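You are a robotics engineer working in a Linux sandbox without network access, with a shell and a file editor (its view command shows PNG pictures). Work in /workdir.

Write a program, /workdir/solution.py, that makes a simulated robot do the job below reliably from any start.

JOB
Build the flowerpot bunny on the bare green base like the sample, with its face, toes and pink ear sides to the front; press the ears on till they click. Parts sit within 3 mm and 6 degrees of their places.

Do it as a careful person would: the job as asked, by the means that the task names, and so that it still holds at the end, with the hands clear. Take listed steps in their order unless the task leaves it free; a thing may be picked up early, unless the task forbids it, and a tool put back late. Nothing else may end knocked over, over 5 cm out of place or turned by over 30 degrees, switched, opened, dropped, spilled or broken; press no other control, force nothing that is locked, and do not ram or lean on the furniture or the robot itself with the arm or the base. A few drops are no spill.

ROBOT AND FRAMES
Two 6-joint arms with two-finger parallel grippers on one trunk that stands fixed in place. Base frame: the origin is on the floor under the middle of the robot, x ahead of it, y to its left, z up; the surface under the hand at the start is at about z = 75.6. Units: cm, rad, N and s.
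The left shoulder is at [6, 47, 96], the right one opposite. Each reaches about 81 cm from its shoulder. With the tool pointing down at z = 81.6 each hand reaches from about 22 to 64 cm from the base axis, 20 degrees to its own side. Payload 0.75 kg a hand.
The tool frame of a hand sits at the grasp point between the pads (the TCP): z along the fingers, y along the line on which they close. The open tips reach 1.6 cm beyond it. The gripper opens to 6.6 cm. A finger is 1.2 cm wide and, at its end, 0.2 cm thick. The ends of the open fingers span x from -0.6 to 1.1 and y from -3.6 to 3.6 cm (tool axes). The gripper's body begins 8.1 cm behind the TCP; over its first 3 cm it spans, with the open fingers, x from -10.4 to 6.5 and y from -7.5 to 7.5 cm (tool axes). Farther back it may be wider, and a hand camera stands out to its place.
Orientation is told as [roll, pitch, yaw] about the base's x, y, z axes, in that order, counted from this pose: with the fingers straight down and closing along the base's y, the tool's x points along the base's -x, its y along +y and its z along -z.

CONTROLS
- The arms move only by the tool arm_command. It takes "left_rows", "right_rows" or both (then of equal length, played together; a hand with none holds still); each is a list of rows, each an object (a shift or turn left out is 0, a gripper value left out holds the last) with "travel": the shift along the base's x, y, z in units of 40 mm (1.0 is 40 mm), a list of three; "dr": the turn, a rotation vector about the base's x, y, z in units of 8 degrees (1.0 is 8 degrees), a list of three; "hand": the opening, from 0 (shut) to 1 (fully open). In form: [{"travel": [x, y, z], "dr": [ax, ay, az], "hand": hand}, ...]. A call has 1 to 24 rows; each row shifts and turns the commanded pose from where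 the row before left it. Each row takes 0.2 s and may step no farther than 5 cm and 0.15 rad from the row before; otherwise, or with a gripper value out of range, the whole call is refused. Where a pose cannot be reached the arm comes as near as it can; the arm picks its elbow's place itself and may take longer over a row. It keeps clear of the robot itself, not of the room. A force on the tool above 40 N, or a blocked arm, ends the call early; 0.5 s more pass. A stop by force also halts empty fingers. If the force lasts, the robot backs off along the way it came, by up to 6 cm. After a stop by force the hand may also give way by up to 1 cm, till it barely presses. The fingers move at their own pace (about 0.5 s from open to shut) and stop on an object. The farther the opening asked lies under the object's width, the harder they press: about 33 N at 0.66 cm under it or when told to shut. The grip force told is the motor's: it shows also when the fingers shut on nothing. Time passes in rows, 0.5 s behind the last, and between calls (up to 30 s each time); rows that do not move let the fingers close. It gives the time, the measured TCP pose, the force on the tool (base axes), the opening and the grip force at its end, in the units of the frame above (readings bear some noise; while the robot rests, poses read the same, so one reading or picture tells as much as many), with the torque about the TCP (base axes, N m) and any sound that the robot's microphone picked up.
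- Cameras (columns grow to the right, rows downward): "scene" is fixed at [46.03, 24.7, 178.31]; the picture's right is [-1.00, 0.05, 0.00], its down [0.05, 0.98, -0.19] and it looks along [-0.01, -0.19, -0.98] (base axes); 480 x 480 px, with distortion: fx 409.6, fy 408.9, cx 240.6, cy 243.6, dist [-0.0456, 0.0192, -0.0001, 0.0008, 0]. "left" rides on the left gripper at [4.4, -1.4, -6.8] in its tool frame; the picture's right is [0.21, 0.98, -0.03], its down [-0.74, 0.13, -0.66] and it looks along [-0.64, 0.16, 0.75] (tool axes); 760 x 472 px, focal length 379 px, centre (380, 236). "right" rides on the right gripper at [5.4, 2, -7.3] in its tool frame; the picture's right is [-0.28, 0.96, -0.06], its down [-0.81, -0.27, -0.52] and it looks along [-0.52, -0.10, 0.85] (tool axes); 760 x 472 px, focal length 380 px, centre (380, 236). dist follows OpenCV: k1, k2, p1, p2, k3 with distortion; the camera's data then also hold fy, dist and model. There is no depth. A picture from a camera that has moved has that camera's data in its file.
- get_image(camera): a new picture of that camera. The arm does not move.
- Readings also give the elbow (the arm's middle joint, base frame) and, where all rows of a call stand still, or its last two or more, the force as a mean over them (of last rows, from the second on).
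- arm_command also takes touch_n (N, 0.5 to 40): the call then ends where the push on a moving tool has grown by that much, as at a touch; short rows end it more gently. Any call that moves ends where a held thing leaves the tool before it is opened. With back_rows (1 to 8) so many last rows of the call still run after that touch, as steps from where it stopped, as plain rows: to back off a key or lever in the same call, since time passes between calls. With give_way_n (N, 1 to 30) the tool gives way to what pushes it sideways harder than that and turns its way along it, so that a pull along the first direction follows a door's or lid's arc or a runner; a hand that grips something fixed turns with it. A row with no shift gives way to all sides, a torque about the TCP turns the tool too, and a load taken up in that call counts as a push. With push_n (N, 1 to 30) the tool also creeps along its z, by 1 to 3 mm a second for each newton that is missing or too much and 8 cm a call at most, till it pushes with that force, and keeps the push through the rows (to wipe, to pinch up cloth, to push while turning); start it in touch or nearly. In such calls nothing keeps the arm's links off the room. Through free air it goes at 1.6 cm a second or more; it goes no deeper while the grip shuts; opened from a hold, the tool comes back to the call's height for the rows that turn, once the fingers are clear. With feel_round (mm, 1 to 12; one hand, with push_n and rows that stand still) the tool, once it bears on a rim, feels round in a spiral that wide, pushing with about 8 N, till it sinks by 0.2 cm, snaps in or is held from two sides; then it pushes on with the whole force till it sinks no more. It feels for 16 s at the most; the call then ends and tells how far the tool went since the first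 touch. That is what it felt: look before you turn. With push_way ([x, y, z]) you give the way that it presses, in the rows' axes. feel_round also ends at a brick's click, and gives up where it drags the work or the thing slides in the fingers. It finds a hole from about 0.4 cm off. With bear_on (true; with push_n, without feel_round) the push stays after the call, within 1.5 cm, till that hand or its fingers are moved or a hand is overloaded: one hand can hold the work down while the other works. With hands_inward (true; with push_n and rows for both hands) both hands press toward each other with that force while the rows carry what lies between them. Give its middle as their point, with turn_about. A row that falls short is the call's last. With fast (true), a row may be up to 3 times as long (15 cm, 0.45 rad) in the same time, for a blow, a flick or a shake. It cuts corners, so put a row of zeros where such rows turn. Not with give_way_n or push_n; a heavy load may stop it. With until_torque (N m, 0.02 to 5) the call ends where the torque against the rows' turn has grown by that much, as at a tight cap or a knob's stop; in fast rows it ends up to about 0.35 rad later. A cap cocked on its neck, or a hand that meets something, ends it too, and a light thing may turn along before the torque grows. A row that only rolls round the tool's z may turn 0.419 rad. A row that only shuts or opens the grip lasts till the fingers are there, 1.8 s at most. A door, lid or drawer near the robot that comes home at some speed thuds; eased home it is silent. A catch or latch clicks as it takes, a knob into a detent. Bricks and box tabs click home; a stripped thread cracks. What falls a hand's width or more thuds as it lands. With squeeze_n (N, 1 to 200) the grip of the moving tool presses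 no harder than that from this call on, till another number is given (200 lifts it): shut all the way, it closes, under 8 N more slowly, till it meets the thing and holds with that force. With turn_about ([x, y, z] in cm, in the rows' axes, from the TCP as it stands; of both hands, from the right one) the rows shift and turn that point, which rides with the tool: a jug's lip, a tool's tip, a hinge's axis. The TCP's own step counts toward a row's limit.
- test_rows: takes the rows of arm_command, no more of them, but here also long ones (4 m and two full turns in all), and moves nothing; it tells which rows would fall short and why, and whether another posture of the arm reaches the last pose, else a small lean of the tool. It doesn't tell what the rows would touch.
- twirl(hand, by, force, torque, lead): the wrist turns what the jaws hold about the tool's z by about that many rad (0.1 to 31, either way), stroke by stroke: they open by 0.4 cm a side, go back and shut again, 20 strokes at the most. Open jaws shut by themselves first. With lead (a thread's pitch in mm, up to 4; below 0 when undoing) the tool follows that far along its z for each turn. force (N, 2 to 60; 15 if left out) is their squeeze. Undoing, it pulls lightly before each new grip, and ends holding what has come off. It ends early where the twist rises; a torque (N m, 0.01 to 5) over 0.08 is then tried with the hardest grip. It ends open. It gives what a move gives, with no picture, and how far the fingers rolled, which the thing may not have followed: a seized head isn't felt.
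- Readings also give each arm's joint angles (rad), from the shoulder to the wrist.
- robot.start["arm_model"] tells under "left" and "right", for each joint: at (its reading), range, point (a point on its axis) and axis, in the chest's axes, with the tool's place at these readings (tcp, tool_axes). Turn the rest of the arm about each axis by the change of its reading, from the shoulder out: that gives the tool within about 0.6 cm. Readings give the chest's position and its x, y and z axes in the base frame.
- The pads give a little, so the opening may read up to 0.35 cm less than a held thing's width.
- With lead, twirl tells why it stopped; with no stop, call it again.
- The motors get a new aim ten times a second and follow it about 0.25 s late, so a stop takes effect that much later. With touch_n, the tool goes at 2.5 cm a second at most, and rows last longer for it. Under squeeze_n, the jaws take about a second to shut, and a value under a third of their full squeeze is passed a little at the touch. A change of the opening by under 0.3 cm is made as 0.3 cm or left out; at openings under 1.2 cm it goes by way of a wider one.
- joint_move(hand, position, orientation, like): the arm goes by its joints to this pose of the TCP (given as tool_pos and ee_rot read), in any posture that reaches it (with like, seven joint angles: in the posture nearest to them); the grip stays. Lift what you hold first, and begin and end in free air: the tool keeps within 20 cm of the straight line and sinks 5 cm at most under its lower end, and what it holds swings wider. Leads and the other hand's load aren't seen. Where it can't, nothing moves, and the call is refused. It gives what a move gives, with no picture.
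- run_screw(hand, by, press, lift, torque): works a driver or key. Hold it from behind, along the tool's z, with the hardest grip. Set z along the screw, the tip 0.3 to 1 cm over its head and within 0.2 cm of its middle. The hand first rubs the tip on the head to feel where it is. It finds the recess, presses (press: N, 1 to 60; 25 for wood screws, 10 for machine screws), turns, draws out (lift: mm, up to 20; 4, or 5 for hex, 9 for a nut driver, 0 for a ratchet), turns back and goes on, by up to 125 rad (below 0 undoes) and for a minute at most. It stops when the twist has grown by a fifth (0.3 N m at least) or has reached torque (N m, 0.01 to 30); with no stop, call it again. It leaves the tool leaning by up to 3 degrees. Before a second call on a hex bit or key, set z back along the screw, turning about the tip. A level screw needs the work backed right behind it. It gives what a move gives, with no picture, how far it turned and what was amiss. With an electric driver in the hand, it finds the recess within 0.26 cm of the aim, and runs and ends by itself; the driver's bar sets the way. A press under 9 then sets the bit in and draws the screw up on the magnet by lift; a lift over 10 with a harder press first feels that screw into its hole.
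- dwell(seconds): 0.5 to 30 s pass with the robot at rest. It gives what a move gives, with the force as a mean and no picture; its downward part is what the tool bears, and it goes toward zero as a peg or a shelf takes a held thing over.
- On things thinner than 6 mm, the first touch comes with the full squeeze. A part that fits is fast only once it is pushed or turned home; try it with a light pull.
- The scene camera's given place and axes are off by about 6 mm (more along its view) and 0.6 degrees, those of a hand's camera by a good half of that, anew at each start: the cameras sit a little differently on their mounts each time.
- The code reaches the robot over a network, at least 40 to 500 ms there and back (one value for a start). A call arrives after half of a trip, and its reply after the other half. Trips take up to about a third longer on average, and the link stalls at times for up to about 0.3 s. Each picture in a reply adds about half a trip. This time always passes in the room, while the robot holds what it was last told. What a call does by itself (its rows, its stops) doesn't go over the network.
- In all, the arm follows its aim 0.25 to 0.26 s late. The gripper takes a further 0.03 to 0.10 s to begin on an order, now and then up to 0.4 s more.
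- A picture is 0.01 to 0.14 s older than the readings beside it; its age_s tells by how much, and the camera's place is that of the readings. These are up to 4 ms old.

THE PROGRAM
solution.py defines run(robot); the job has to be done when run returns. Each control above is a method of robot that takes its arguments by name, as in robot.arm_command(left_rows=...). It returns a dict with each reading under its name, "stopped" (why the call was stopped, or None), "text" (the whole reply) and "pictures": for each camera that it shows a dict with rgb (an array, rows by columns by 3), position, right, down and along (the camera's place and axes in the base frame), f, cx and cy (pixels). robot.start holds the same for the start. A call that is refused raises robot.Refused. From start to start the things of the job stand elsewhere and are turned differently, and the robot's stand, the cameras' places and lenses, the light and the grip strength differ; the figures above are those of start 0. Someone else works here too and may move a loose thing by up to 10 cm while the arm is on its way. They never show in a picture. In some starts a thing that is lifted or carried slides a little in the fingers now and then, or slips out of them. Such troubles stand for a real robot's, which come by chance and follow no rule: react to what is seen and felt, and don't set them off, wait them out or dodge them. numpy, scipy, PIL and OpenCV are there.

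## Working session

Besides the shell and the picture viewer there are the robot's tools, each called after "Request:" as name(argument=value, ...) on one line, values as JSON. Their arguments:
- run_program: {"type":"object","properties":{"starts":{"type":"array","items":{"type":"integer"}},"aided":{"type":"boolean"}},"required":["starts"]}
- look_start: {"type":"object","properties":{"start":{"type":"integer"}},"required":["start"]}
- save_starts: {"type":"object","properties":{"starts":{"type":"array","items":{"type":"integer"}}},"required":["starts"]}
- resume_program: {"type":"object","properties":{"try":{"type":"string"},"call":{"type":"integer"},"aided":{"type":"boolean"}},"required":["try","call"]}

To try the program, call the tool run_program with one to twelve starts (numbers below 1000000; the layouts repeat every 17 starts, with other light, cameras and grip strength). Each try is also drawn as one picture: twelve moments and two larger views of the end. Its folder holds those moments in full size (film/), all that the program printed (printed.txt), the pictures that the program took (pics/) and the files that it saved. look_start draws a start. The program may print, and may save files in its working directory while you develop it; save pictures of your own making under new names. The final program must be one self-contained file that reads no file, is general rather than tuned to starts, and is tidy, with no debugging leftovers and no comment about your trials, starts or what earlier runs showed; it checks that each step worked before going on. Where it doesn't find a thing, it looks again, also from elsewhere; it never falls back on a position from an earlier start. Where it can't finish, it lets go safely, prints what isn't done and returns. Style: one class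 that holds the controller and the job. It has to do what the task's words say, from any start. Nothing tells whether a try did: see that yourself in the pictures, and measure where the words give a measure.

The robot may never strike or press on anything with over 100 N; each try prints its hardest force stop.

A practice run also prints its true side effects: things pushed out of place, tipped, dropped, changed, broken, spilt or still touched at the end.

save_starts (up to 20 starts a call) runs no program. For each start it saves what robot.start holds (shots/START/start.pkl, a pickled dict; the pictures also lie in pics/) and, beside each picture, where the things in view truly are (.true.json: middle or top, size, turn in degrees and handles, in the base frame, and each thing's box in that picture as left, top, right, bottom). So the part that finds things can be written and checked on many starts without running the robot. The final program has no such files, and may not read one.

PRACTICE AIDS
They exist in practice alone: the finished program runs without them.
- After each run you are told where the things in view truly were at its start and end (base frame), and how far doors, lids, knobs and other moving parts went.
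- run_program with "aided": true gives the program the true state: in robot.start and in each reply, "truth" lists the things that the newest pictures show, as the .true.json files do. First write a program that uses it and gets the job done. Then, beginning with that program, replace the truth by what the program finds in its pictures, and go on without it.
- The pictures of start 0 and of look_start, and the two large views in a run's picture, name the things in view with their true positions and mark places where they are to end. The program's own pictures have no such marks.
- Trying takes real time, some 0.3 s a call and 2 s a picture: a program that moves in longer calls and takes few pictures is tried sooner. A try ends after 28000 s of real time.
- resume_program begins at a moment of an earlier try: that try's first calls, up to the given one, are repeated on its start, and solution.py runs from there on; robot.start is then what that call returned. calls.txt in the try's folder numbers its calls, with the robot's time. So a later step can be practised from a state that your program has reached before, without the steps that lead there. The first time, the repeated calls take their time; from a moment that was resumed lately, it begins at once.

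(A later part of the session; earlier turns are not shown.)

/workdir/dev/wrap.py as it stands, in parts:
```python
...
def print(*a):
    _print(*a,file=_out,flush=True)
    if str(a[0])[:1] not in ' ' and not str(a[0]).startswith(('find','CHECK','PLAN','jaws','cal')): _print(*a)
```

Request:
run_program(starts=[225,226,227,228,229,230,231,232,233,235,236,237])

```text
start 225: the program ran to its end; ended at 934 s after 513 calls; force stops 0; side effects: none; picture: runs/045_start225/film.png
truly, at the start (base frame, cm): green plaster base middle [51.6, -9.1, 80.3], turned -125.0 degrees; wooden bunny paw middle [44.9, -2.5, 76.4], turned -32.0 degrees; wooden bunny paw middle [42.6, -11.3, 76.4], turned -180.0 degrees; flowered clay pot middle [58.0, -1.2, 78.1], turned -100.0 degrees; blue pleated ruff middle [63.4, 12.4, 76.1], turned -166.0 degrees; wooden bunny head middle [46.8, 15.6, 77.9], turned 129.0 degrees; wooden carrot ornament middle [49.3, -32.2, 76.3], turned 123.0 degrees; wooden bunny ear middle [45.1, -20.3, 80.0], turned 106.0 degrees; wooden bunny ear middle [46.5, -25.5, 80.0], turned 99.0 degrees; drying peg holder middle [47.6, -24.9, 76.7], turned -75.0 degrees; sample flowerpot bunny middle [48.5, -41.2, 85.1], turned -103.0 degrees; wooden gift tag middle [66.0, -17.1, 75.8], turned -4.0 degrees
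truly, at the end (base frame, cm): green plaster base middle [52.3, -12.0, 80.3], turned -130.0 degrees; wooden bunny paw middle [48.7, -11.0, 77.9], turned -130.0 degrees; wooden bunny paw middle [50.6, -8.6, 77.9], turned -130.0 degrees; flowered clay pot middle [53.2, -12.7, 79.7], turned -153.0 degrees; blue pleated ruff middle [53.2, -12.7, 82.6], turned 128.0 degrees; wooden bunny head middle [53.2, -12.7, 85.3], turned -128.0 degrees; wooden carrot ornament middle [49.0, -14.8, 79.2], turned -55.0 degrees; wooden bunny ear middle [53.8, -11.9, 89.7], turned -128.0 degrees; wooden bunny ear middle [52.6, -13.5, 89.7], turned -131.0 degrees; sample flowerpot bunny middle [48.5, -41.2, 85.1], turned -103.0 degrees; drying peg holder middle [47.6, -24.8, 76.7], turned -75.0 degrees; rubber stamp middle [60.3, -41.8, 77.0], turned -109.0 degrees; ink pad middle [63.9, -27.4, 76.5], turned -99.0 degrees; wooden plaque middle [69.1, -45.4, 76.0], turned -96.0 degrees; soap pump plunger middle [83.2, -42.9, 93.7], slid to -0.0 (shut 0.0, open 1.2); ink pad lid middle [71.7, -28.7, 76.0], turned to 180.0 degrees (shut 0.0, open 180.0)
truly, parts that move: soap pump plunger slides from 0 (shut) to 12 (open) mm: -0 at the start, -0 to -0 on the way, -0 at the end; ink pad lid turns from 0 (shut) to 180 (open) degrees: 180 at the start, 180 to 180 on the way, 180 at the end; top drawer unit drawer slides from 0 (shut) to 455 (open) mm: 0 at the start, 0 to 0 on the way, 0 at the end
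The bunny is built.

start 226: the program ran to its end; ended at 917 s after 471 calls; force stops 0; side effects: none; picture: runs/045_start226/film.png
truly, at the start (base frame, cm): green plaster base middle [54.1, -4.7, 79.8], turned -100.0 degrees; wooden bunny paw middle [37.8, -22.0, 75.9], turned -48.0 degrees; wooden bunny paw middle [57.4, -20.6, 75.9], turned -113.0 degrees; flowered clay pot middle [62.8, 9.1, 77.7], turned -5.0 degrees; blue pleated ruff middle [49.1, 7.3, 75.7], turned 52.0 degrees; wooden bunny head middle [60.8, 15.8, 77.5], turned -66.0 degrees; wooden carrot ornament middle [39.4, -7.4, 75.9], turned -103.0 degrees; wooden bunny ear middle [42.6, -14.6, 79.5], turned -30.0 degrees; wooden bunny ear middle [43.8, -21.6, 79.5], turned 52.0 degrees; drying peg holder middle [43.8, -19.9, 76.3], turned -87.0 degrees; sample flowerpot bunny middle [53.0, -37.0, 84.5], turned -110.0 degrees; rubber stamp middle [63.3, -33.5, 76.6], turned -95.0 degrees; ink pad middle [65.7, -23.3, 76.1], turned -99.0 degrees; wooden gift tag middle [67.7, -13.0, 75.4], turned -4.0 degrees; ink pad lid middle [73.3, -24.6, 75.5], turned to 180.0 degrees (shut 0.0, open 180.0); wooden plaque middle [70.6, -41.3, 75.6], turned -96.0 degrees
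truly, at the end (base frame, cm): green plaster base middle [54.7, -4.6, 79.8], turned -95.0 degrees; wooden bunny paw middle [51.6, -2.8, 77.4], turned -95.0 degrees; wooden bunny paw middle [51.3, -5.7, 77.4], turned -95.0 degrees; flowered clay pot middle [55.9, -4.6, 79.2], turned -114.0 degrees; blue pleated ruff middle [55.9, -4.7, 82.0], turned -7.0 degrees; wooden bunny head middle [55.8, -4.7, 84.7], turned -97.0 degrees; wooden carrot ornament middle [53.6, -8.7, 78.7], turned 71.0 degrees; wooden bunny ear middle [55.7, -5.7, 89.0], turned -97.0 degrees; wooden bunny ear middle [56.0, -3.7, 89.0], turned -98.0 degrees; sample flowerpot bunny middle [53.0, -37.0, 84.5], turned -110.0 degrees; rubber stamp middle [63.3, -33.5, 76.6], turned -95.0 degrees; drying peg holder middle [43.8, -19.9, 76.3], turned -87.0 degrees; wooden plaque middle [70.6, -41.3, 75.6], turned -96.0 degrees; ink pad middle [65.7, -23.3, 76.1], turned -99.0 degrees; soap pump plunger middle [84.8, -38.9, 93.3], slid to -0.0 (shut 0.0, open 1.2)
truly, parts that move: ink pad lid turns from 0 (shut) to 180 (open) degrees: 180 at the start, 180 to 180 on the way, 180 at the end; soap pump plunger slides from 0 (shut) to 12 (open) mm: -0 at the start, -0 to -0 on the way, -0 at the end
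The bunny is built.

start 227: the program ran to its end; ended at 665 s after 410 calls; force stops 0; side effects: none; picture: runs/045_start227/film.png
truly, at the start (base frame, cm): green plaster base middle [44.7, -12.1, 79.9], turned 11.0 degrees; wooden bunny paw middle [40.0, -23.9, 75.8], turned -103.0 degrees; wooden bunny paw middle [54.9, 9.6, 75.8], turned 155.0 degrees; flowered clay pot middle [39.2, 5.7, 77.7], turned 62.0 degrees; blue pleated ruff middle [47.8, 10.9, 75.5], turned 179.0 degrees; wooden bunny head middle [47.3, 3.5, 77.5], turned -126.0 degrees; wooden carrot ornament middle [47.5, -25.4, 75.8], turned 11.0 degrees; wooden bunny ear middle [33.2, -20.1, 79.6], turned -17.0 degrees; wooden bunny ear middle [34.2, -25.3, 79.6], turned -101.0 degrees; drying peg holder middle [34.4, -24.2, 76.2], turned -92.0 degrees; wooden gift tag middle [56.6, -16.4, 75.2], turned 18.0 degrees; sample flowerpot bunny middle [41.3, -44.2, 85.0], turned -97.0 degrees; soap pump middle [65.6, -8.2, 76.6], turned 80.0 degrees
truly, at the end (base frame, cm): green plaster base middle [44.8, -12.0, 79.9], turned 12.0 degrees; wooden bunny paw middle [47.2, -15.2, 77.4], turned 12.0 degrees; wooden bunny paw middle [44.0, -15.9, 77.4], turned 12.0 degrees; flowered clay pot middle [44.7, -10.8, 79.3], turned 2.0 degrees; blue pleated ruff middle [44.6, -10.9, 82.4], turned -138.0 degrees; wooden bunny head middle [44.6, -10.9, 85.2], turned 11.0 degrees; wooden carrot ornament middle [49.3, -11.9, 78.8], turned -168.0 degrees; wooden bunny ear middle [45.7, -10.7, 89.8], turned 10.0 degrees; wooden bunny ear middle [43.6, -11.1, 89.8], turned 12.0 degrees; sample flowerpot bunny middle [41.3, -44.2, 85.0], turned -97.0 degrees; rubber stamp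 middle [52.2, -42.6, 76.4], turned -108.0 degrees; soap pump plunger middle [74.3, -48.0, 93.1], slid to -0.0 (shut 0.0, open 1.2); ink pad middle [55.9, -31.6, 75.9], turned -102.0 degrees; soap pump middle [75.2, -48.4, 84.0], turned -117.0 degrees; drying peg holder middle [34.4, -24.2, 76.2], turned -92.0 degrees; wooden plaque middle [60.0, -49.8, 75.5], turned -99.0 degrees
truly, parts that move: soap pump plunger slides from 0 (shut) to 12 (open) mm: -0 at the start, -0 to -0 on the way, -0 at the end; ink pad lid turns from 0 (shut) to 180 (open) degrees: 180 at the start, 180 to 180 on the way, 180 at the end
The bunny is built.

start 228: the program ran to its end; ended at 794 s after 456 calls; force stops 0; side effects: none; picture: runs/045_start228/film.png
truly, at the start (base frame, cm): green plaster base middle [53.9, -12.9, 79.9], turned -103.0 degrees; wooden bunny paw middle [40.4, -25.0, 75.9], turned -171.0 degrees; wooden bunny paw middle [43.3, 8.9, 75.9], turned 149.0 degrees; flowered clay pot middle [44.6, -0.1, 77.7], turned -125.0 degrees; blue pleated ruff middle [49.6, 11.3, 75.6], turned 96.0 degrees; wooden bunny head middle [60.7, -4.9, 77.6], turned -70.0 degrees; wooden carrot ornament middle [43.4, -17.9, 75.9], turned 166.0 degrees; wooden bunny ear middle [45.8, -27.7, 79.6], turned -177.0 degrees; wooden bunny ear middle [47.1, -31.0, 79.6], turned -45.0 degrees; drying peg holder middle [45.9, -30.5, 76.3], turned -92.0 degrees; sample flowerpot bunny middle [48.3, -47.6, 84.9], turned -99.0 degrees
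truly, at the end (base frame, cm): green plaster base middle [54.2, -13.1, 79.9], turned -99.0 degrees; wooden bunny paw middle [50.5, -14.0, 77.5], turned -99.0 degrees; wooden bunny paw middle [51.0, -10.9, 77.5], turned -99.0 degrees; flowered clay pot middle [55.4, -13.3, 79.3], turned 164.0 degrees; blue pleated ruff middle [55.4, -13.3, 82.3], turned -7.0 degrees; wooden bunny head middle [55.3, -13.2, 85.1], turned -99.0 degrees; wooden carrot ornament middle [52.7, -17.2, 78.8], turned 162.0 degrees; wooden bunny ear middle [55.5, -12.2, 89.5], turned -100.0 degrees; wooden bunny ear middle [55.2, -14.3, 89.5], turned -102.0 degrees; sample flowerpot bunny middle [48.3, -47.6, 84.9], turned -99.0 degrees; drying peg holder middle [45.9, -30.4, 76.3], turned -92.0 degrees; rubber stamp middle [59.5, -47.2, 76.6], turned -63.0 degrees; ink pad middle [60.2, -32.9, 76.1], turned -120.0 degrees; ink pad lid middle [66.9, -36.8, 75.5], turned to 180.0 degrees (shut 0.0, open 180.0); wooden gift tag middle [67.1, -23.9, 75.4], turned -2.0 degrees; wooden plaque middle [69.3, -51.1, 75.6], turned -97.0 degrees
truly, parts that move: ink pad lid turns from 0 (shut) to 180 (open) degrees: 180 at the start, 180 to 180 on the way, 180 at the end; soap pump plunger slides from 0 (shut) to 12 (open) mm: -0 at the start, -0 to -0 on the way, -0 at the end; top drawer unit drawer slides from 0 (shut) to 455 (open) mm: 0 at the start, 0 to 0 on the way, 0 at the end
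The bunny is built.

start 229: the program ran to its end; ended at 1069 s after 553 calls; force stops 0; side effects: none; picture: runs/045_start229/film.png
truly, at the start (base frame, cm): green plaster base middle [46.2, 5.0, 80.9], turned -87.0 degrees; wooden bunny paw middle [32.0, 30.6, 76.9], turned -70.0 degrees; wooden bunny paw middle [44.4, -8.0, 76.9], turned -129.0 degrees; flowered clay pot middle [42.4, 15.0, 78.7], turned -13.0 degrees; blue pleated ruff middle [35.0, 2.0, 76.7], turned -52.0 degrees; wooden bunny head middle [35.0, 10.3, 78.5], turned 127.0 degrees; wooden carrot ornament middle [33.1, -8.8, 76.9], turned 13.0 degrees; wooden bunny ear middle [38.3, -9.5, 80.6], turned -16.0 degrees; wooden bunny ear middle [39.0, -13.9, 80.6], turned -123.0 degrees; drying peg holder middle [39.9, -13.2, 77.3], turned -82.0 degrees; wooden gift tag middle [57.8, 0.9, 76.4], turned -24.0 degrees; sample flowerpot bunny middle [49.4, -28.3, 85.7], turned -85.0 degrees; soap pump middle [64.7, 13.4, 77.7], turned 97.0 degrees
truly, at the end (base frame, cm): green plaster base middle [46.6, 5.1, 80.9], turned -90.0 degrees; wooden bunny paw middle [43.2, 3.6, 78.5], turned -90.0 degrees; wooden bunny paw middle [43.2, 6.6, 78.5], turned -90.0 degrees; flowered clay pot middle [47.8, 5.2, 80.2], turned 139.0 degrees; blue pleated ruff middle [47.7, 5.1, 83.2], turned -115.0 degrees; wooden bunny head middle [47.7, 5.1, 85.9], turned -90.0 degrees; wooden carrot ornament middle [45.8, 0.9, 79.8], turned 105.0 degrees; wooden bunny ear middle [47.7, 4.1, 90.3], turned -88.0 degrees; wooden bunny ear middle [47.7, 6.2, 90.3], turned -88.0 degrees; sample flowerpot bunny middle [49.4, -28.3, 85.7], turned -85.0 degrees; rubber stamp middle [59.8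, -23.4, 77.6], turned -120.0 degrees; drying peg holder middle [39.9, -13.2, 77.3], turned -82.0 degrees; wooden plaque middle [71.2, -28.2, 76.6], turned 98.0 degrees
truly, parts that move: soap pump plunger slides from 0 (shut) to 12 (open) mm: -0 at the start, -0 to -0 on the way, -0 at the end; ink pad lid turns from 0 (shut) to 180 (open) degrees: 180 at the start, 180 to 180 on the way, 180 at the end; top drawer unit drawer slides from 0 (shut) to 455 (open) mm: 0 at the start, 0 to 0 on the way, 0 at the end
The bunny is built.

start 230: the program ran to its end; ended at 1327 s after 850 calls; force stops 0; side effects: none; picture: runs/045_start230/film.png
truly, at the start (base frame, cm): green plaster base middle [48.0, -4.0, 80.6], turned -89.0 degrees; wooden bunny paw middle [42.1, 21.5, 76.8], turned 105.0 degrees; wooden bunny paw middle [35.6, 14.0, 76.8], turned 114.0 degrees; flowered clay pot middle [55.9, 13.6, 78.5], turned 95.0 degrees; blue pleated ruff middle [48.8, 5.9, 76.5], turned 179.0 degrees; wooden bunny head middle [36.2, 5.1, 78.3], turned 71.0 degrees; wooden carrot ornament middle [36.4, -12.7, 76.7], turned 122.0 degrees; wooden bunny ear middle [47.2, -15.5, 80.3], turned -71.0 degrees; wooden bunny ear middle [46.4, -19.8, 80.3], turned -36.0 degrees; drying peg holder middle [45.7, -20.1, 77.2], turned -95.0 degrees; sample flowerpot bunny middle [53.7, -36.0, 85.3], turned -90.0 degrees; wooden gift tag middle [62.9, -8.9, 76.2], turned 10.0 degrees; soap pump middle [66.1, 5.8, 77.6], turned 97.0 degrees; small paintbrush middle [68.6, -3.6, 76.5], turned -5.0 degrees; ink pad middle [64.9, -17.9, 76.9], turned -82.0 degrees
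truly, at the end (base frame, cm): green plaster base middle [49.5, -4.6, 80.6], turned -77.0 degrees; wooden bunny paw middle [46.0, -3.9, 78.3], turned -77.0 degrees; wooden bunny paw middle [46.6, -6.8, 78.3], turned -76.0 degrees; flowered clay pot middle [50.6, -4.2, 80.0], turned 146.0 degrees; blue pleated ruff middle [50.6, -4.2, 82.8], turned 107.0 degrees; wooden bunny head middle [50.6, -4.3, 85.4], turned -75.0 degrees; wooden carrot ornament middle [49.8, -8.6, 79.5], turned 164.0 degrees; wooden bunny ear middle [50.3, -3.4, 89.7], turned -75.0 degrees; wooden bunny ear middle [50.8, -5.3, 89.7], turned -76.0 degrees; sample flowerpot bunny middle [53.7, -36.0, 85.3], turned -90.0 degrees; drying peg holder middle [45.6, -20.2, 77.2], turned -95.0 degrees; rubber stamp middle [63.1, -31.3, 77.3], turned -89.0 degrees; wooden plaque middle [72.7, -35.7, 76.5], turned -82.0 degrees; ink pad middle [64.9, -17.9, 76.9], turned -82.0 degrees
truly, parts that move: soap pump plunger slides from 0 (shut) to 12 (open) mm: -0 at the start, -0 to -0 on the way, -0 at the end; ink pad lid turns from 0 (shut) to 180 (open) degrees: 180 at the start, 180 to 180 on the way, 180 at the end
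Setback: the ruff is not where it was
Setback: the ear does not click
Setback: the ear does not click
The bunny is built.

start 231: the program ran to its end; ended at 1116 s after 517 calls; force stops 0; side effects: none; picture: runs/045_start231/film.png
truly, at the start (base frame, cm): green plaster base middle [44.1, -14.0, 81.0], turned -174.0 degrees; wooden bunny paw middle [28.8, 9.5, 76.9], turned -143.0 degrees; wooden bunny paw middle [42.2, 22.5, 76.9], turned 39.0 degrees; flowered clay pot middle [43.9, 13.2, 78.8], turned 16.0 degrees; blue pleated ruff middle [33.9, 11.9, 76.7], turned 27.0 degrees; wooden bunny head middle [40.0, 0.1, 78.6], turned -129.0 degrees; wooden carrot ornament middle [33.4, -0.5, 76.9], turned -29.0 degrees; wooden bunny ear middle [33.1, -9.7, 80.7], turned -175.0 degrees; wooden bunny ear middle [35.2, -16.1, 80.7], turned -114.0 degrees; drying peg holder middle [34.2, -15.3, 77.3], turned -86.0 degrees; sample flowerpot bunny middle [43.4, -38.3, 86.0], turned -91.0 degrees; ink pad middle [54.8, -23.8, 77.0], turned -93.0 degrees; wooden gift tag middle [55.4, -13.3, 76.4], turned 2.0 degrees; soap pump middle [60.5, 0.8, 77.7], turned 89.0 degrees; rubber stamp middle [53.3, -34.2, 77.6], turned -89.0 degrees; soap pump plunger middle [69.7, 0.6, 77.7], slid to -0.0 (shut 0.0, open 1.2)
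truly, at the end (base frame, cm): green plaster base middle [44.2, -14.0, 81.0], turned -173.0 degrees; wooden bunny paw middle [42.1, -10.7, 78.5], turned -173.0 degrees; wooden bunny paw middle [45.3, -10.3, 78.5], turned -173.0 degrees; flowered clay pot middle [44.3, -15.1, 80.4], turned -38.0 degrees; blue pleated ruff middle [44.3, -15.1, 83.4], turned -59.0 degrees; wooden bunny head middle [44.3, -15.2, 86.2], turned -174.0 degrees; wooden carrot ornament middle [39.7, -13.8, 79.9], turned 64.0 degrees; wooden bunny ear middle [43.3, -15.3, 90.7], turned -172.0 degrees; wooden bunny ear middle [45.3, -15.1, 90.7], turned -172.0 degrees; sample flowerpot bunny middle [43.4, -38.3, 86.0], turned -91.0 degrees; rubber stamp middle [53.3, -34.2, 77.6], turned -89.0 degrees; soap pump plunger middle [75.3, -37.2, 94.3], slid to -0.0 (shut 0.0, open 1.2); wooden plaque middle [61.4, -41.2, 76.6], turned -90.0 degrees; soap pump middle [76.1, -37.4, 85.1], turned -108.0 degrees; ink pad middle [54.8, -23.8, 77.0], turned -93.0 degrees; measuring cup middle [69.3, -35.2, 78.4], turned -93.0 degrees
truly, parts that move: soap pump plunger slides from 0 (shut) to 12 (open) mm: -0 at the start, -0 to -0 on the way, -0 at the end; ink pad lid turns from 0 (shut) to 180 (open) degrees: 180 at the start, 180 to 180 on the way, 180 at the end
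The bunny is built.

start 232: the program ran to its end; ended at 718 s after 467 calls; force stops 0; side effects: none; picture: runs/045_start232/film.png
truly, at the start (base frame, cm): green plaster base middle [50.4, 2.0, 79.9], turned -87.0 degrees; wooden bunny paw middle [38.3, 3.5, 75.8], turned -25.0 degrees; wooden bunny paw middle [55.8, 19.7, 75.8], turned -173.0 degrees; flowered clay pot middle [56.3, 13.3, 77.6], turned -63.0 degrees; blue pleated ruff middle [45.8, 36.5, 75.5], turned 178.0 degrees; wooden bunny head middle [41.9, 20.5, 77.4], turned 87.0 degrees; wooden carrot ornament middle [57.3, -16.7, 75.8], turned -13.0 degrees; wooden bunny ear middle [46.2, -11.5, 79.6], turned -64.0 degrees; wooden bunny ear middle [45.3, -14.6, 79.6], turned -157.0 degrees; drying peg holder middle [44.5, -15.8, 76.2], turned -96.0 degrees; sample flowerpot bunny middle [53.8, -29.4, 84.9], turned -82.0 degrees
truly, at the end (base frame, cm): green plaster base middle [50.9, 2.1, 79.9], turned -89.0 degrees; wooden bunny paw middle [47.3, 3.6, 77.4], turned -89.0 degrees; wooden bunny paw middle [47.3, 0.4, 77.4], turned -89.0 degrees; flowered clay pot middle [52.1, 2.1, 79.2], turned -94.0 degrees; blue pleated ruff middle [52.1, 2.1, 82.3], turned -123.0 degrees; wooden bunny head middle [52.0, 2.1, 85.1], turned -87.0 degrees; wooden carrot ornament middle [50.2, -2.3, 78.7], turned 106.0 degrees; wooden bunny ear middle [52.1, 1.0, 89.6], turned -86.0 degrees; wooden bunny ear middle [52.0, 3.1, 89.6], turned -88.0 degrees; sample flowerpot bunny middle [53.8, -29.4, 84.9], turned -82.0 degrees; drying peg holder middle [44.5, -15.8, 76.2], turned -96.0 degrees; rubber stamp middle [63.7, -24.2, 76.4], turned -67.0 degrees
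truly, parts that move: soap pump plunger slides from 0 (shut) to 12 (open) mm: -0 at the start, -0 to -0 on the way, -0 at the end; ink pad lid turns from 0 (shut) to 180 (open) degrees: 180 at the start, 180 to 180 on the way, 180 at the end
The bunny is built.

start 233: the program ran to its end; ended at 943 s after 486 calls; force stops 1, the hardest at 40 N; side effects: none; picture: runs/045_start233/film.png
truly, at the start (base frame, cm): green plaster base middle [51.0, 12.2, 81.2], turned 89.0 degrees; wooden bunny paw middle [49.9, 31.8, 77.3], turned -90.0 degrees; wooden bunny paw middle [57.0, -5.2, 77.3], turned -3.0 degrees; flowered clay pot middle [38.2, 38.7, 79.1], turned 26.0 degrees; blue pleated ruff middle [43.4, 20.2, 77.0], turned -138.0 degrees; wooden bunny head middle [53.0, 23.7, 78.9], turned 24.0 degrees; wooden carrot ornament middle [45.1, -20.5, 77.2], turned 15.0 degrees; wooden bunny ear middle [42.5, -6.1, 80.9], turned -96.0 degrees; wooden bunny ear middle [45.8, -8.0, 80.9], turned 122.0 degrees; drying peg holder middle [45.5, -9.5, 77.7], turned -48.0 degrees; wooden gift tag middle [65.6, 5.3, 76.7], turned -173.0 degrees; sample flowerpot bunny middle [56.0, -21.9, 86.1], turned -81.0 degrees; soap pump middle [68.8, 20.1, 78.1], turned 99.0 degrees; small paintbrush middle [72.3, 10.8, 76.9], turned -9.0 degrees
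truly, at the end (base frame, cm): green plaster base middle [51.0, 11.9, 81.2], turned 87.0 degrees; wooden bunny paw middle [54.6, 13.3, 78.8], turned 87.0 degrees; wooden bunny paw middle [54.4, 10.2, 78.8], turned 88.0 degrees; flowered clay pot middle [49.9, 12.0, 80.6], turned -66.0 degrees; blue pleated ruff middle [49.9, 12.0, 83.5], turned -19.0 degrees; wooden bunny head middle [49.9, 12.0, 86.2], turned 87.0 degrees; wooden carrot ornament middle [52.0, 16.1, 80.1], turned 44.0 degrees; wooden bunny ear middle [49.9, 11.0, 90.6], turned 86.0 degrees; wooden bunny ear middle [50.0, 13.0, 90.6], turned 87.0 degrees; sample flowerpot bunny middle [56.0, -21.9, 86.1], turned -81.0 degrees; drying peg holder middle [45.5, -9.6, 77.7], turned -47.0 degrees
truly, parts that move: soap pump plunger slides from 0 (shut) to 12 (open) mm: -0 at the start, -0 to -0 on the way, -0 at the end; ink pad lid turns from 0 (shut) to 180 (open) degrees: 180 at the start, 180 to 180 on the way, 180 at the end
The bunny is built.

start 235: the program ran to its end; ended at 626 s after 354 calls; force stops 0; side effects: none; picture: runs/045_start235/film.png
truly, at the start (base frame, cm): green plaster base middle [46.6, -1.6, 79.8], turned -90.0 degrees; wooden bunny paw middle [35.0, -3.4, 75.8], turned -23.0 degrees; wooden bunny paw middle [48.7, 11.2, 75.8], turned -106.0 degrees; flowered clay pot middle [58.1, 11.1, 77.6], turned 179.0 degrees; blue pleated ruff middle [55.9, 24.4, 75.5], turned -106.0 degrees; wooden bunny head middle [39.8, 14.6, 77.4], turned -16.0 degrees; wooden carrot ornament middle [33.9, -21.8, 75.7], turned -168.0 degrees; wooden bunny ear middle [46.3, -16.9, 79.4], turned 122.0 degrees; wooden bunny ear middle [43.6, -22.1, 79.4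], turned 26.0 degrees; drying peg holder middle [44.1, -20.5, 76.2], turned -131.0 degrees; wooden gift tag middle [58.1, -9.7, 75.2], turned 152.0 degrees; sample flowerpot bunny middle [43.1, -34.2, 84.6], turned -96.0 degrees; soap pump middle [67.3, 2.0, 76.6], turned 80.0 degrees
truly, at the end (base frame, cm): 
truly, parts that move: soap pump plunger slides from 0 (shut) to 12 (open) mm: -0 at the start, -0 to -0 on the way, -0 at the end; ink pad lid turns from 0 (shut) to 180 (open) degrees: 180 at the start, 180 to 180 on the way, 180 at the end
The bunny is built.

start 236: the program ran to its end; ended at 762 s after 455 calls; force stops 0; side effects: none; picture: runs/045_start236/film.png
truly, at the start (base frame, cm): green plaster base middle [46.4, 3.4, 81.6], turned -72.0 degrees; wooden bunny paw middle [40.4, 37.7, 77.6], turned 29.0 degrees; wooden bunny paw middle [56.1, -1.5, 77.6], turned 156.0 degrees; flowered clay pot middle [53.3, 23.7, 79.4], turned 58.0 degrees; blue pleated ruff middle [47.6, 16.4, 77.3], turned 36.0 degrees; wooden bunny head middle [39.7, 24.5, 79.2], turned -164.0 degrees; wooden carrot ornament middle [56.5, -13.6, 77.5], turned 61.0 degrees; wooden bunny ear middle [43.2, -9.9, 81.3], turned 22.0 degrees; wooden bunny ear middle [42.4, -12.5, 81.3], turned -175.0 degrees; drying peg holder middle [42.4, -12.5, 78.0], turned -110.0 degrees; sample flowerpot bunny middle [55.1, -24.5, 86.6], turned -82.0 degrees; wooden gift tag middle [63.3, 3.0, 77.0], turned 12.0 degrees
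truly, at the end (base frame, cm): green plaster base middle [46.6, 3.3, 81.6], turned -72.0 degrees; wooden bunny paw middle [43.7, 0.7, 79.1], turned -73.0 degrees; wooden bunny paw middle [42.7, 3.7, 79.1], turned -72.0 degrees; flowered clay pot middle [47.8, 3.6, 81.0], turned -180.0 degrees; blue pleated ruff middle [47.8, 3.7, 84.0], turned -33.0 degrees; wooden bunny head middle [47.7, 3.7, 86.8], turned -74.0 degrees; wooden carrot ornament middle [47.2, -1.0, 80.5], turned -162.0 degrees; wooden bunny ear middle [47.5, 4.6, 91.2], turned -73.0 degrees; wooden bunny ear middle [48.0, 2.7, 91.2], turned -73.0 degrees; sample flowerpot bunny middle [55.1, -24.5, 86.6], turned -82.0 degrees; drying peg holder middle [42.3, -12.6, 78.0], turned -110.0 degrees; rubber stamp middle [64.9, -17.9, 78.2], turned -79.0 degrees
truly, parts that move: soap pump plunger slides from 0 (shut) to 12 (open) mm: -0 at the start, -0 to -0 on the way, -0 at the end; ink pad lid turns from 0 (shut) to 180 (open) degrees: 180 at the start, 180 to 180 on the way, 180 at the end; top drawer unit drawer slides from 0 (shut) to 455 (open) mm: 0 at the start, 0 to 0 on the way, 0 at the end
The bunny is built.

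start 237: the program ran to its end; ended at 745 s after 441 calls; force stops 0; side effects: none; picture: runs/045_start237/film.png
truly, at the start (base frame, cm): green plaster base middle [46.2, 12.0, 81.3], turned -86.0 degrees; wooden bunny paw middle [32.2, 8.9, 77.4], turned -126.0 degrees; wooden bunny paw middle [32.1, 4.2, 77.4], turned -118.0 degrees; flowered clay pot middle [36.9, 37.3, 79.2], turned -13.0 degrees; blue pleated ruff middle [44.0, -8.7, 77.1], turned 85.0 degrees; wooden bunny head middle [46.0, 24.3, 79.0], turned 180.0 degrees; wooden carrot ornament middle [46.2, 1.0, 77.4], turned 49.0 degrees; wooden bunny ear middle [35.9, -0.5, 81.0], turned -88.0 degrees; wooden bunny ear middle [35.8, -4.3, 81.0], turned 54.0 degrees; sample flowerpot bunny middle [39.7, -21.1, 86.1], turned -96.0 degrees; drying peg holder middle [34.5, -4.0, 77.8], turned -109.0 degrees; rubber stamp middle [52.0, -14.1, 79.1], turned -61.0 degrees; wooden gift tag middle [55.9, 4.2, 76.9], turned -15.0 degrees
truly, at the end (base frame, cm): green plaster base middle [46.6, 11.9, 81.3], turned -89.0 degrees; wooden bunny paw middle [43.2, 10.4, 78.9], turned -89.0 degrees; wooden bunny paw middle [43.1, 13.4, 78.9], turned -90.0 degrees; flowered clay pot middle [47.8, 11.9, 80.7], turned 153.0 degrees; blue pleated ruff middle [47.8, 11.9, 83.6], turned -71.0 degrees; wooden bunny head middle [47.7, 11.9, 86.3], turned -90.0 degrees; wooden carrot ornament middle [45.8, 7.7, 80.2], turned 90.0 degrees; wooden bunny ear middle [47.7, 10.9, 90.6], turned -90.0 degrees; wooden bunny ear middle [47.7, 12.9, 90.6], turned -89.0 degrees; sample flowerpot bunny middle [39.7, -21.1, 86.1], turned -96.0 degrees; soap pump plunger middle [77.7, -21.9, 94.8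], slid to -0.0 (shut 0.0, open 1.2); wooden plaque middle [62.2, -23.8, 77.1], turned -112.0 degrees; rubber stamp middle [52.0, -14.1, 79.1], turned -61.0 degrees; soap pump middle [78.5, -22.2, 85.6], turned -111.0 degrees
truly, parts that move: soap pump plunger slides from 0 (shut) to 12 (open) mm: -0 at the start, -0 to -0 on the way, -0 at the end; ink pad lid turns from 0 (shut) to 180 (open) degrees: 180 at the start, 180 to 180 on the way, 180 at the end; top drawer unit drawer slides from 0 (shut) to 455 (open) mm: 0 at the start, 0 to 0 on the way, 0 at the end
The bunny is built.
```

```bash
cd /workdir && ls runs/045_start235 runs/045_start235/film && cat > /tmp/m.py <<'EOF'
import numpy as np
D = {
225:[(52.3,-12.0,80.3,-130),(48.7,-11.0,77.9,-130),(50.6,-8.6,77.9,-130),(53.2,-12.7,79.7,0),(53.2,-12.7,82.6,0),(53.2,-12.7,85.3,-128),(49.0,-14.8,79.2,-55),(53.8,-11.9,89.7,-128),(52.6,-13.5,89.7,-131)],
226:[(54.7,-4.6,79.8,-95),(51.6,-2.8,77.4,-95),(51.3,-5.7,77.4,-95),(55.9,-4.6,79.2,0),(55.9,-4.7,82.0,0),(55.8,-4.7,84.7,-97),(53.6,-8.7,78.7,71),(55.7,-5.7,89.0,-97),(56.0,-3.7,89.0,-98)],
227:[(44.8,-12.0,79.9,12),(47.2,-15.2,77.4,12),(44.0,-15.9,77.4,12),(44.7,-10.8,79.3,0),(44.6,-10.9,82.4,0),(44.6,-10.9,85.2,11),(49.3,-11.9,78.8,-168),(45.7,-10.7,89.8,10),(43.6,-11.1,89.8,12)],
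228:[(54.2,-13.1,79.9,-99),(50.5,-14.0,77.5,-99),(51.0,-10.9,77.5,-99),(55.4,-13.3,79.3,0),(55.4,-13.3,82.3,0),(55.3,-13.2,85.1,-99),(52.7,-17.2,78.8,162),(55.5,-12.2,89.5,-100),(55.2,-14.3,89.5,-102)],
229:[(46.6,5.1,80.9,-90),(43.2,3.6,78.5,-90),(43.2,6.6,78.5,-90),(47.8,5.2,80.2,0),(47.7,5.1,83.2,0),(47.7,5.1,85.9,-90),(45.8,0.9,79.8,105),(47.7,4.1,90.3,-88),(47.7,6.2,90.3,-88)],
230:[(49.5,-4.6,80.6,-77),(46.0,-3.9,78.3,-77),(46.6,-6.8,78.3,-76),(50.6,-4.2,80.0,0),(50.6,-4.2,82.8,0),(50.6,-4.3,85.4,-75),(49.8,-8.6,79.5,164),(50.3,-3.4,89.7,-75),(50.8,-5.3,89.7,-76)],
231:[(44.2,-14.0,81.0,-173),(42.1,-10.7,78.5,-173),(45.3,-10.3,78.5,-173),(44.3,-15.1,80.4,0),(44.3,-15.1,83.4,0),(44.3,-15.2,86.2,-174),(39.7,-13.8,79.9,64),(43.3,-15.3,90.7,-172),(45.3,-15.1,90.7,-172)],
232:[(50.9,2.1,79.9,-89),(47.3,3.6,77.4,-89),(47.3,0.4,77.4,-89),(52.1,2.1,79.2,0),(52.1,2.1,82.3,0),(52.0,2.1,85.1,-87),(50.2,-2.3,78.7,106),(52.1,1.0,89.6,-86),(52.0,3.1,89.6,-88)],
233:[(51.0,11.9,81.2,87),(54.6,13.3,78.8,87),(54.4,10.2,78.8,88),(49.9,12.0,80.6,0),(49.9,12.0,83.5,0),(49.9,12.0,86.2,87),(52.0,16.1,80.1,44),(49.9,11.0,90.6,86),(50.0,13.0,90.6,87)],
236:[(46.6,3.3,81.6,-72),(43.7,0.7,79.1,-73),(42.7,3.7,79.1,-72),(47.8,3.6,81.0,0),(47.8,3.7,84.0,0),(47.7,3.7,86.8,-74),(47.2,-1.0,80.5,-162),(47.5,4.6,91.2,-73),(48.0,2.7,91.2,-73)],
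237:[(46.6,11.9,81.3,-89),(43.2,10.4,78.9,-89),(43.1,13.4,78.9,-90),(47.8,11.9,80.7,0),(47.8,11.9,83.6,0),(47.7,11.9,86.3,-90),(45.8,7.7,80.2,90),(47.7,10.9,90.6,-90),(47.7,12.9,90.6,-89)],
}
N='paw paw pot ruff head carrot ear ear'.split()
for k,v in D.items():
    b=np.array(v[0]);a=np.radians(b[3]);R=np.array([[np.cos(a),np.sin(a)],[-np.sin(a),np.cos(a)]])
    s=[]
    for n,p in zip(N,v[1:]):
        p=np.array(p);xy=R@(p[:2]-b[:2]);d=(p[3]-b[3]+180)%360-180
        s.append(f"{n}({xy[0]:.1f},{xy[1]:.1f},{p[2]-b[2]:.1f}"+(f",{d:.0f}°)" if n in('paw','head','ear') else ")"))
    print(k,' '.join(s))
EOF
python3 /tmp/m.py; grep -n -i "stop" runs/045_start233/calls.txt | head; head -5 runs/045_start233/calls.txt
```

```text
runs/045_start235:
calls.txt
film
film.png
pics
printed.txt
solution.py

runs/045_start235/film:
00_0s.png
01_22s.png
02_48s.png
03_75s.png
04_130s.png
05_168s.png
06_206s.png
07_260s.png
08_332s.png
09_413s.png
10_514s.png
11_626s.png
225 paw(1.5,-3.4,-2.4,0°) paw(-1.5,-3.5,-2.4,0°) pot(-0.0,1.1,-0.6) ruff(-0.0,1.1,2.3) head(-0.0,1.1,5.0,2°) carrot(4.3,-0.7,-1.1) ear(-1.0,1.1,9.4,2°) ear(1.0,1.2,9.4,-1°)
226 paw(-1.5,-3.2,-2.4,0°) paw(1.4,-3.3,-2.4,0°) pot(-0.1,1.2,-0.6) ruff(-0.0,1.2,2.2) head(0.0,1.1,4.9,-2°) carrot(4.2,-0.7,-1.1) ear(1.0,1.1,9.2,-2°) ear(-1.0,1.2,9.2,-3°)
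227 paw(1.7,-3.6,-2.5,0°) paw(-1.6,-3.6,-2.5,0°) pot(0.2,1.2,-0.6) ruff(0.0,1.1,2.5) head(0.0,1.1,5.3,-1°) carrot(4.4,-0.8,-1.1) ear(1.2,1.1,9.9,-2°) ear(-1.0,1.1,9.9,0°)
228 paw(1.5,-3.5,-2.4,0°) paw(-1.7,-3.5,-2.4,0°) pot(0.0,1.2,-0.6) ruff(0.0,1.2,2.4) head(-0.1,1.1,5.2,0°) carrot(4.3,-0.8,-1.1) ear(-1.1,1.1,9.6,-1°) ear(1.0,1.2,9.6,-3°)
229 paw(1.5,-3.4,-2.4,0°) paw(-1.5,-3.4,-2.4,0°) pot(-0.1,1.2,-0.7) ruff(0.0,1.1,2.3) head(0.0,1.1,5.0,0°) carrot(4.2,-0.8,-1.1) ear(1.0,1.1,9.4,2°) ear(-1.1,1.1,9.4,2°)
230 paw(-1.5,-3.3,-2.3,0°) paw(1.5,-3.3,-2.3,1°) pot(-0.1,1.2,-0.6) ruff(-0.1,1.2,2.2) head(-0.0,1.1,4.8,2°) carrot(4.0,-0.6,-1.1) ear(-1.0,1.0,9.1,2°) ear(1.0,1.1,9.1,1°)
231 paw(1.7,-3.5,-2.5,0°) paw(-1.5,-3.5,-2.5,0°) pot(0.0,1.1,-0.6) ruff(0.0,1.1,2.4) head(0.0,1.2,5.2,-1°) carrot(4.4,-0.7,-1.1) ear(1.1,1.2,9.7,1°) ear(-1.0,1.2,9.7,1°)
232 paw(-1.6,-3.6,-2.5,0°) paw(1.6,-3.6,-2.5,0°) pot(0.0,1.2,-0.7) ruff(0.0,1.2,2.4) head(0.0,1.1,5.2,2°) carrot(4.4,-0.8,-1.2) ear(1.1,1.2,9.7,3°) ear(-1.0,1.1,9.7,1°)
233 paw(1.6,-3.5,-2.4,0°) paw(-1.5,-3.5,-2.4,1°) pot(0.0,1.1,-0.6) ruff(0.0,1.1,2.3) head(0.0,1.1,5.0,0°) carrot(4.2,-0.8,-1.1) ear(-1.0,1.1,9.4,-1°) ear(1.0,1.1,9.4,0°)
236 paw(1.6,-3.6,-2.5,-1°) paw(-1.6,-3.6,-2.5,0°) pot(0.1,1.2,-0.6) ruff(-0.0,1.3,2.4) head(-0.0,1.2,5.2,-2°) carrot(4.3,-0.8,-1.1) ear(-1.0,1.3,9.6,-1°) ear(1.0,1.1,9.6,-1°)
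237 paw(1.4,-3.4,-2.4,0°) paw(-1.6,-3.5,-2.4,-1°) pot(0.0,1.2,-0.6) ruff(0.0,1.2,2.3) head(0.0,1.1,5.0,-1°) carrot(4.2,-0.9,-1.1) ear(1.0,1.1,9.3,-1°) ear(-1.0,1.1,9.3,0°)
1 2.1 s arm_command
2 4.9 s arm_command
3 7.9 s arm_command
4 8.2 s get_image
5 10.4 s arm_command
```

View /workdir/runs/045_start235/film.png

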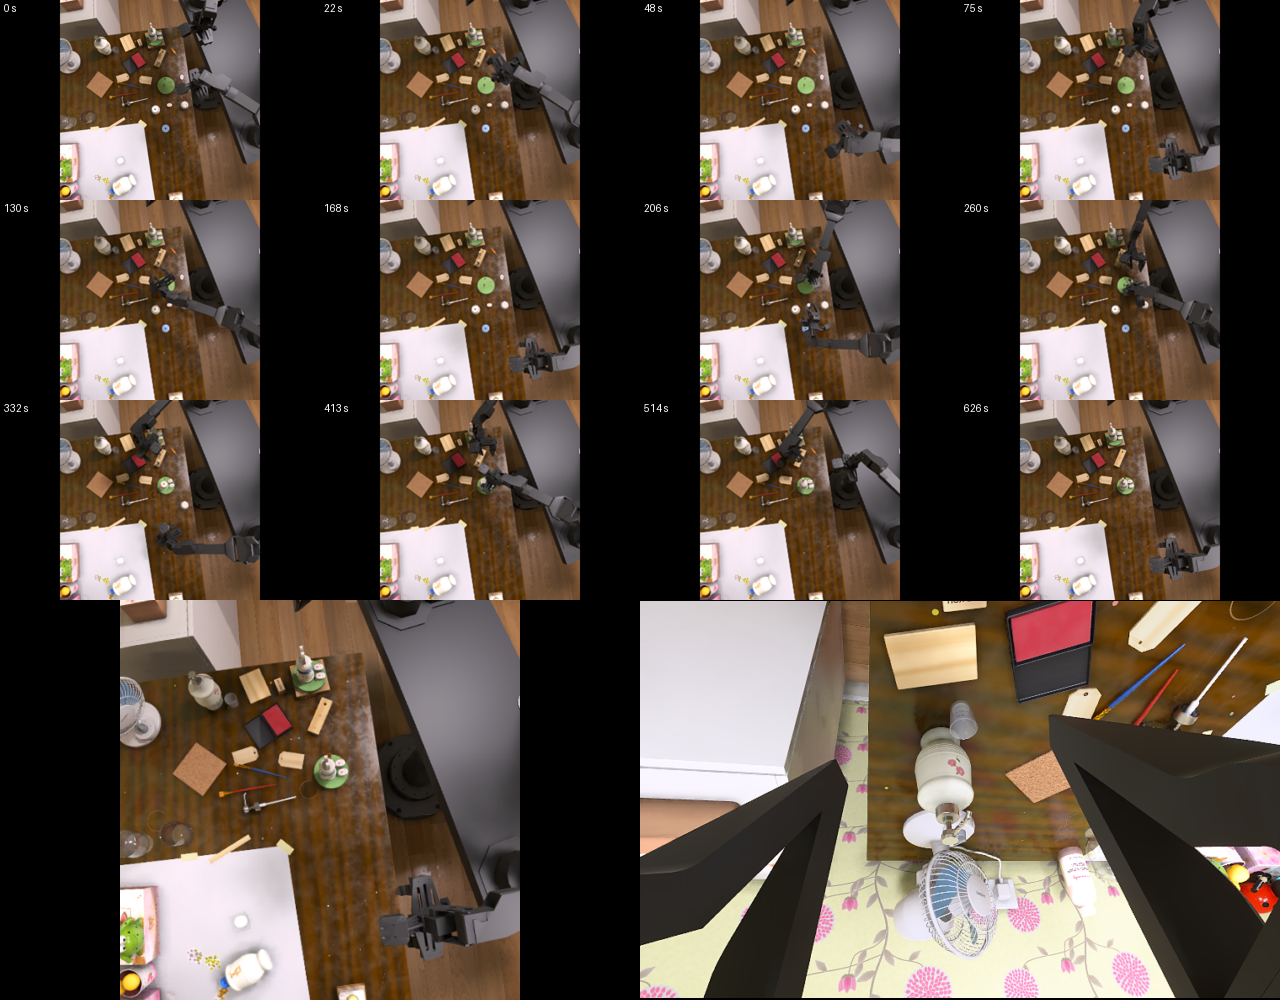

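View /workdir/runs/045_start225/film.png

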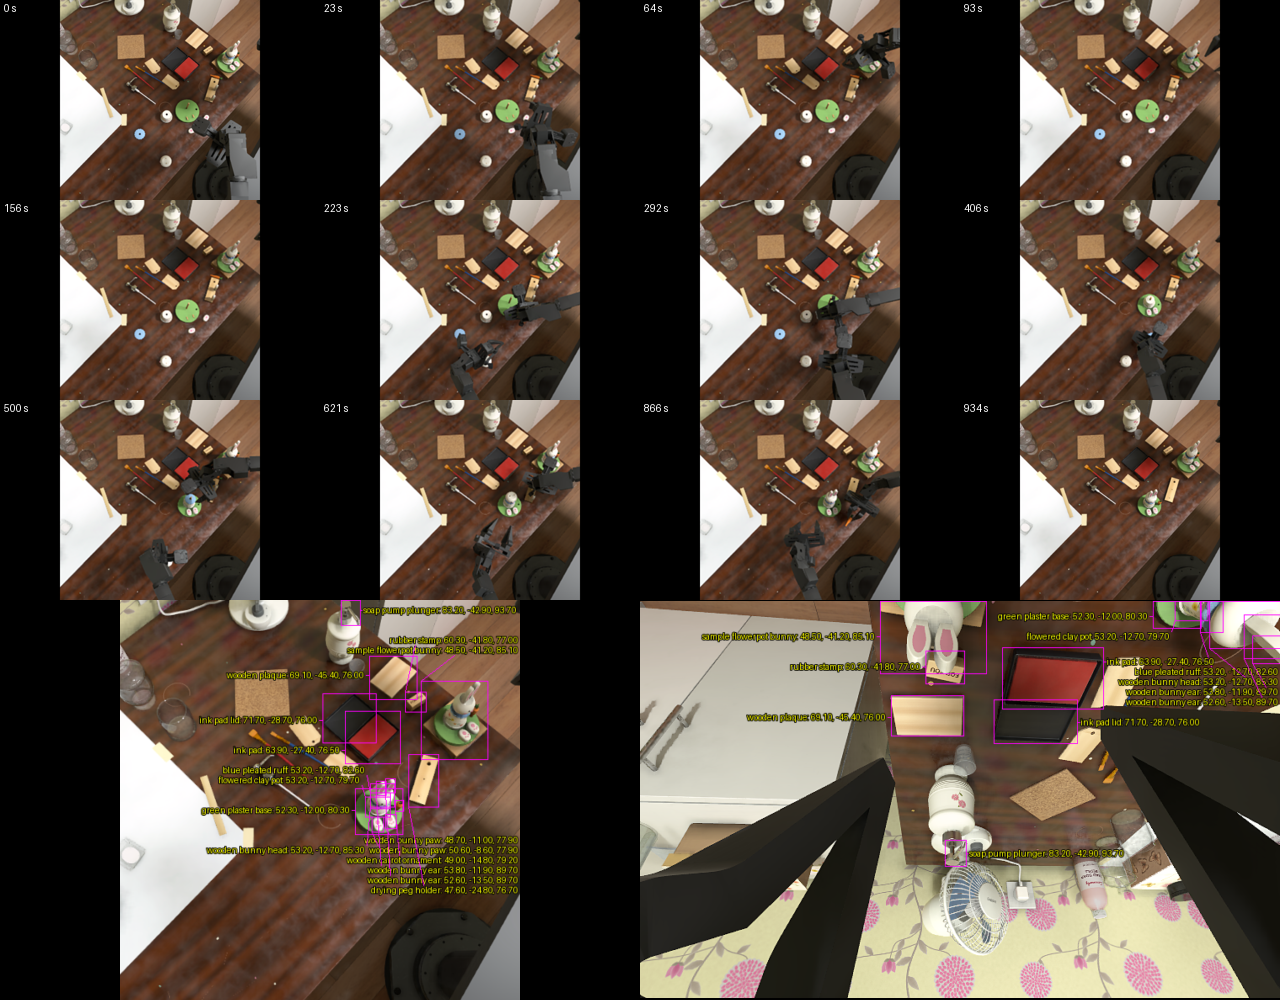

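```bash
cd /workdir && ls runs/045_start235/pics | grep png | tail -14; ls runs/045_start225/pics | grep png | wc -l; ls runs/045_start225/pics | grep scene.png | tr '\n' ' '; cat dev/env.py | head -60; cat dev/forces.py | head -40
```

```text
356_right.png
361_right.png
363_left.png
366_right.png
368_right.png
369_left.png
371_right.png
372_left.png
380_left.png
381_right.png
383_left.png
385_right.png
386_left.png
388_right.png
179
000_scene.png import sys,time; sys.path.insert(0,'/workdir/dev')
from u import *
for f in sorted(glob.glob('/workdir/src/[a-l]*.py')): exec(compile(open(f).read(),f,'exec'))
open('/tmp/cls.py','w').write(''.join(open(f).read() for f in sorted(glob.glob('/workdir/src/[m-z]*.py'))))
exec(compile(open('/tmp/cls.py').read(),'/tmp/cls.py','exec'))
_support=support
def support(lines,thing=None,view=None): return _support([a for a in lines if (thing is None or a.thing is thing) and view in (None,a.view)])
np.set_printoptions(precision=3,suppress=True,linewidth=250)
RUNS=[(14,4),(14,13)]+[(15,s) for s in (102,103,104,105,107,108,109,110,111,112,113,114)]
def overlay(v,lines,centre,r,n=300,label=''):
    u=project(v,np.array(centre)[None])[0]; s=n/2/(r*v.focal/max(1,carry(inverse(v.camera),np.array(centre))[2]))
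    im=cv2.warpAffine(v.rgb,np.array([[-s,0,n/2+s*u[0]],[0,-s,n/2+s*u[1]]]),(n,n),flags=cv2.INTER_CUBIC)
    for l in lines:
        for k,p in enumerate(l.pixels):
            g=getattr(l,'good',None)
            cv2.circle(im,tuple(np.round((n/2-s*(p-u))*8).astype(int).tolist()),8,(0,255,255) if g is None or g[k] else (255,0,255),-1,cv2.LINE_AA,3)
    return cv2.putText(im,label,(3,13),0,.45,(255,255,0),1,cv2.LINE_AA)
exec(open('dev/env.py').read())
o=[]
for d in sorted(sum((glob.glob('runs/%03d_start*'%int(a)) for a in sys.argv[1:]),[])):
    L=pickle.load(open(d+'/log.pkl','rb'))
    for i,(n,k,r) in enumerate(L):
        if n=='arm_command':
            s='left' if 'left_rows' in k else 'right'; f=np.array(r[s+'_contact_force'])
            o.append((round(float(norm(f)),1),d[5:],i,f.tolist(),'hand' in k[s+'_rows'][0],r[s+'_grip_width'],round(r[s+'_tool_pos'][2],1),r['stopped']))
for x in sorted(o,reverse=True)[:10]: print(x)
for x in o:
    if x[-1]: print('STOP',x)
```

```bash
cd /workdir && cat > /tmp/mo.py <<'EOF'
import sys,glob,cv2,numpy as np,os
def sheet(files,out,cols,w):
    ims=[]
    for f in files:
        im=cv2.imread(f); h=int(w*472/760); im=cv2.resize(im[::-1,::-1],(w,h),interpolation=cv2.INTER_AREA)
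        ims.append(cv2.putText(im,os.path.basename(f)[:-4],(3,14),0,.5,(0,255,255),1,cv2.LINE_AA))
    while len(ims)%cols: ims.append(0*ims[0])
    cv2.imwrite(out,np.vstack([np.hstack(ims[i:i+cols]) for i in range(0,len(ims),cols)]))
if __name__=='__main__':
    F=sorted(glob.glob('runs/045_start235/pics/*.png'))
    sheet(F[-6:],'v/a.png',2,700)
    F=sorted(glob.glob('runs/045_start225/pics/*.png'))
    print([os.path.basename(f)[:-4] for f in F][:100])
EOF
python3 /tmp/mo.py; awk '$2>150 && $2<410' runs/045_start225/calls.txt | sed -n '1p;$p'; cat runs/045_start225/pics/$(ls runs/045_start225/pics | grep json | sed -n 40p)
```

```text
['000_left', '000_right', '000_scene', '005_left', '008_left', '011_left', '013_left', '016_left', '018_left', '022_left', '024_left', '027_left', '029_left', '032_left', '035_left', '037_left', '040_right', '042_right', '045_right', '047_right', '050_right', '052_right', '056_right', '058_right', '061_right', '063_right', '066_right', '069_right', '071_right', '075_left', '077_left', '080_left', '085_right', '088_right', '090_right', '095_right', '098_right', '105_right', '107_left', '110_right', '112_right', '113_left', '116_right', '117_left', '128_left', '129_right', '132_right', '135_right', '140_right', '143_left', '145_right', '147_right', '148_left', '150_right', '151_left', '162_right', '163_left', '176_left', '177_right', '180_right', '183_right', '188_right', '193_left', '195_right', '198_right', '199_left', '202_right', '203_left', '212_left', '213_right', '216_left', '219_left', '228_left', '231_left', '239_left', '243_right', '248_right', '253_right', '255_left', '257_right', '261_right', '262_left', '265_right', '266_left', '275_left', '277_right', '279_left', '282_left', '289_left', '292_left', '298_left', '302_right',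 '308_right', '315_right', '320_left', '322_right', '325_right', '326_left', '328_right', '329_left']
64 153.4 s arm_command
203 409.1 s arm_command
{"position": [43.29, -6.59, 87.39], "right": [0.8016, 0.5979, -0.0001], "down": [0.3458, -0.4634, 0.8159], "along": [0.4879, -0.654, -0.5781], "f": 361.9, "cx": 380.0, "cy": 236.0, "age_s": 0.037}
```

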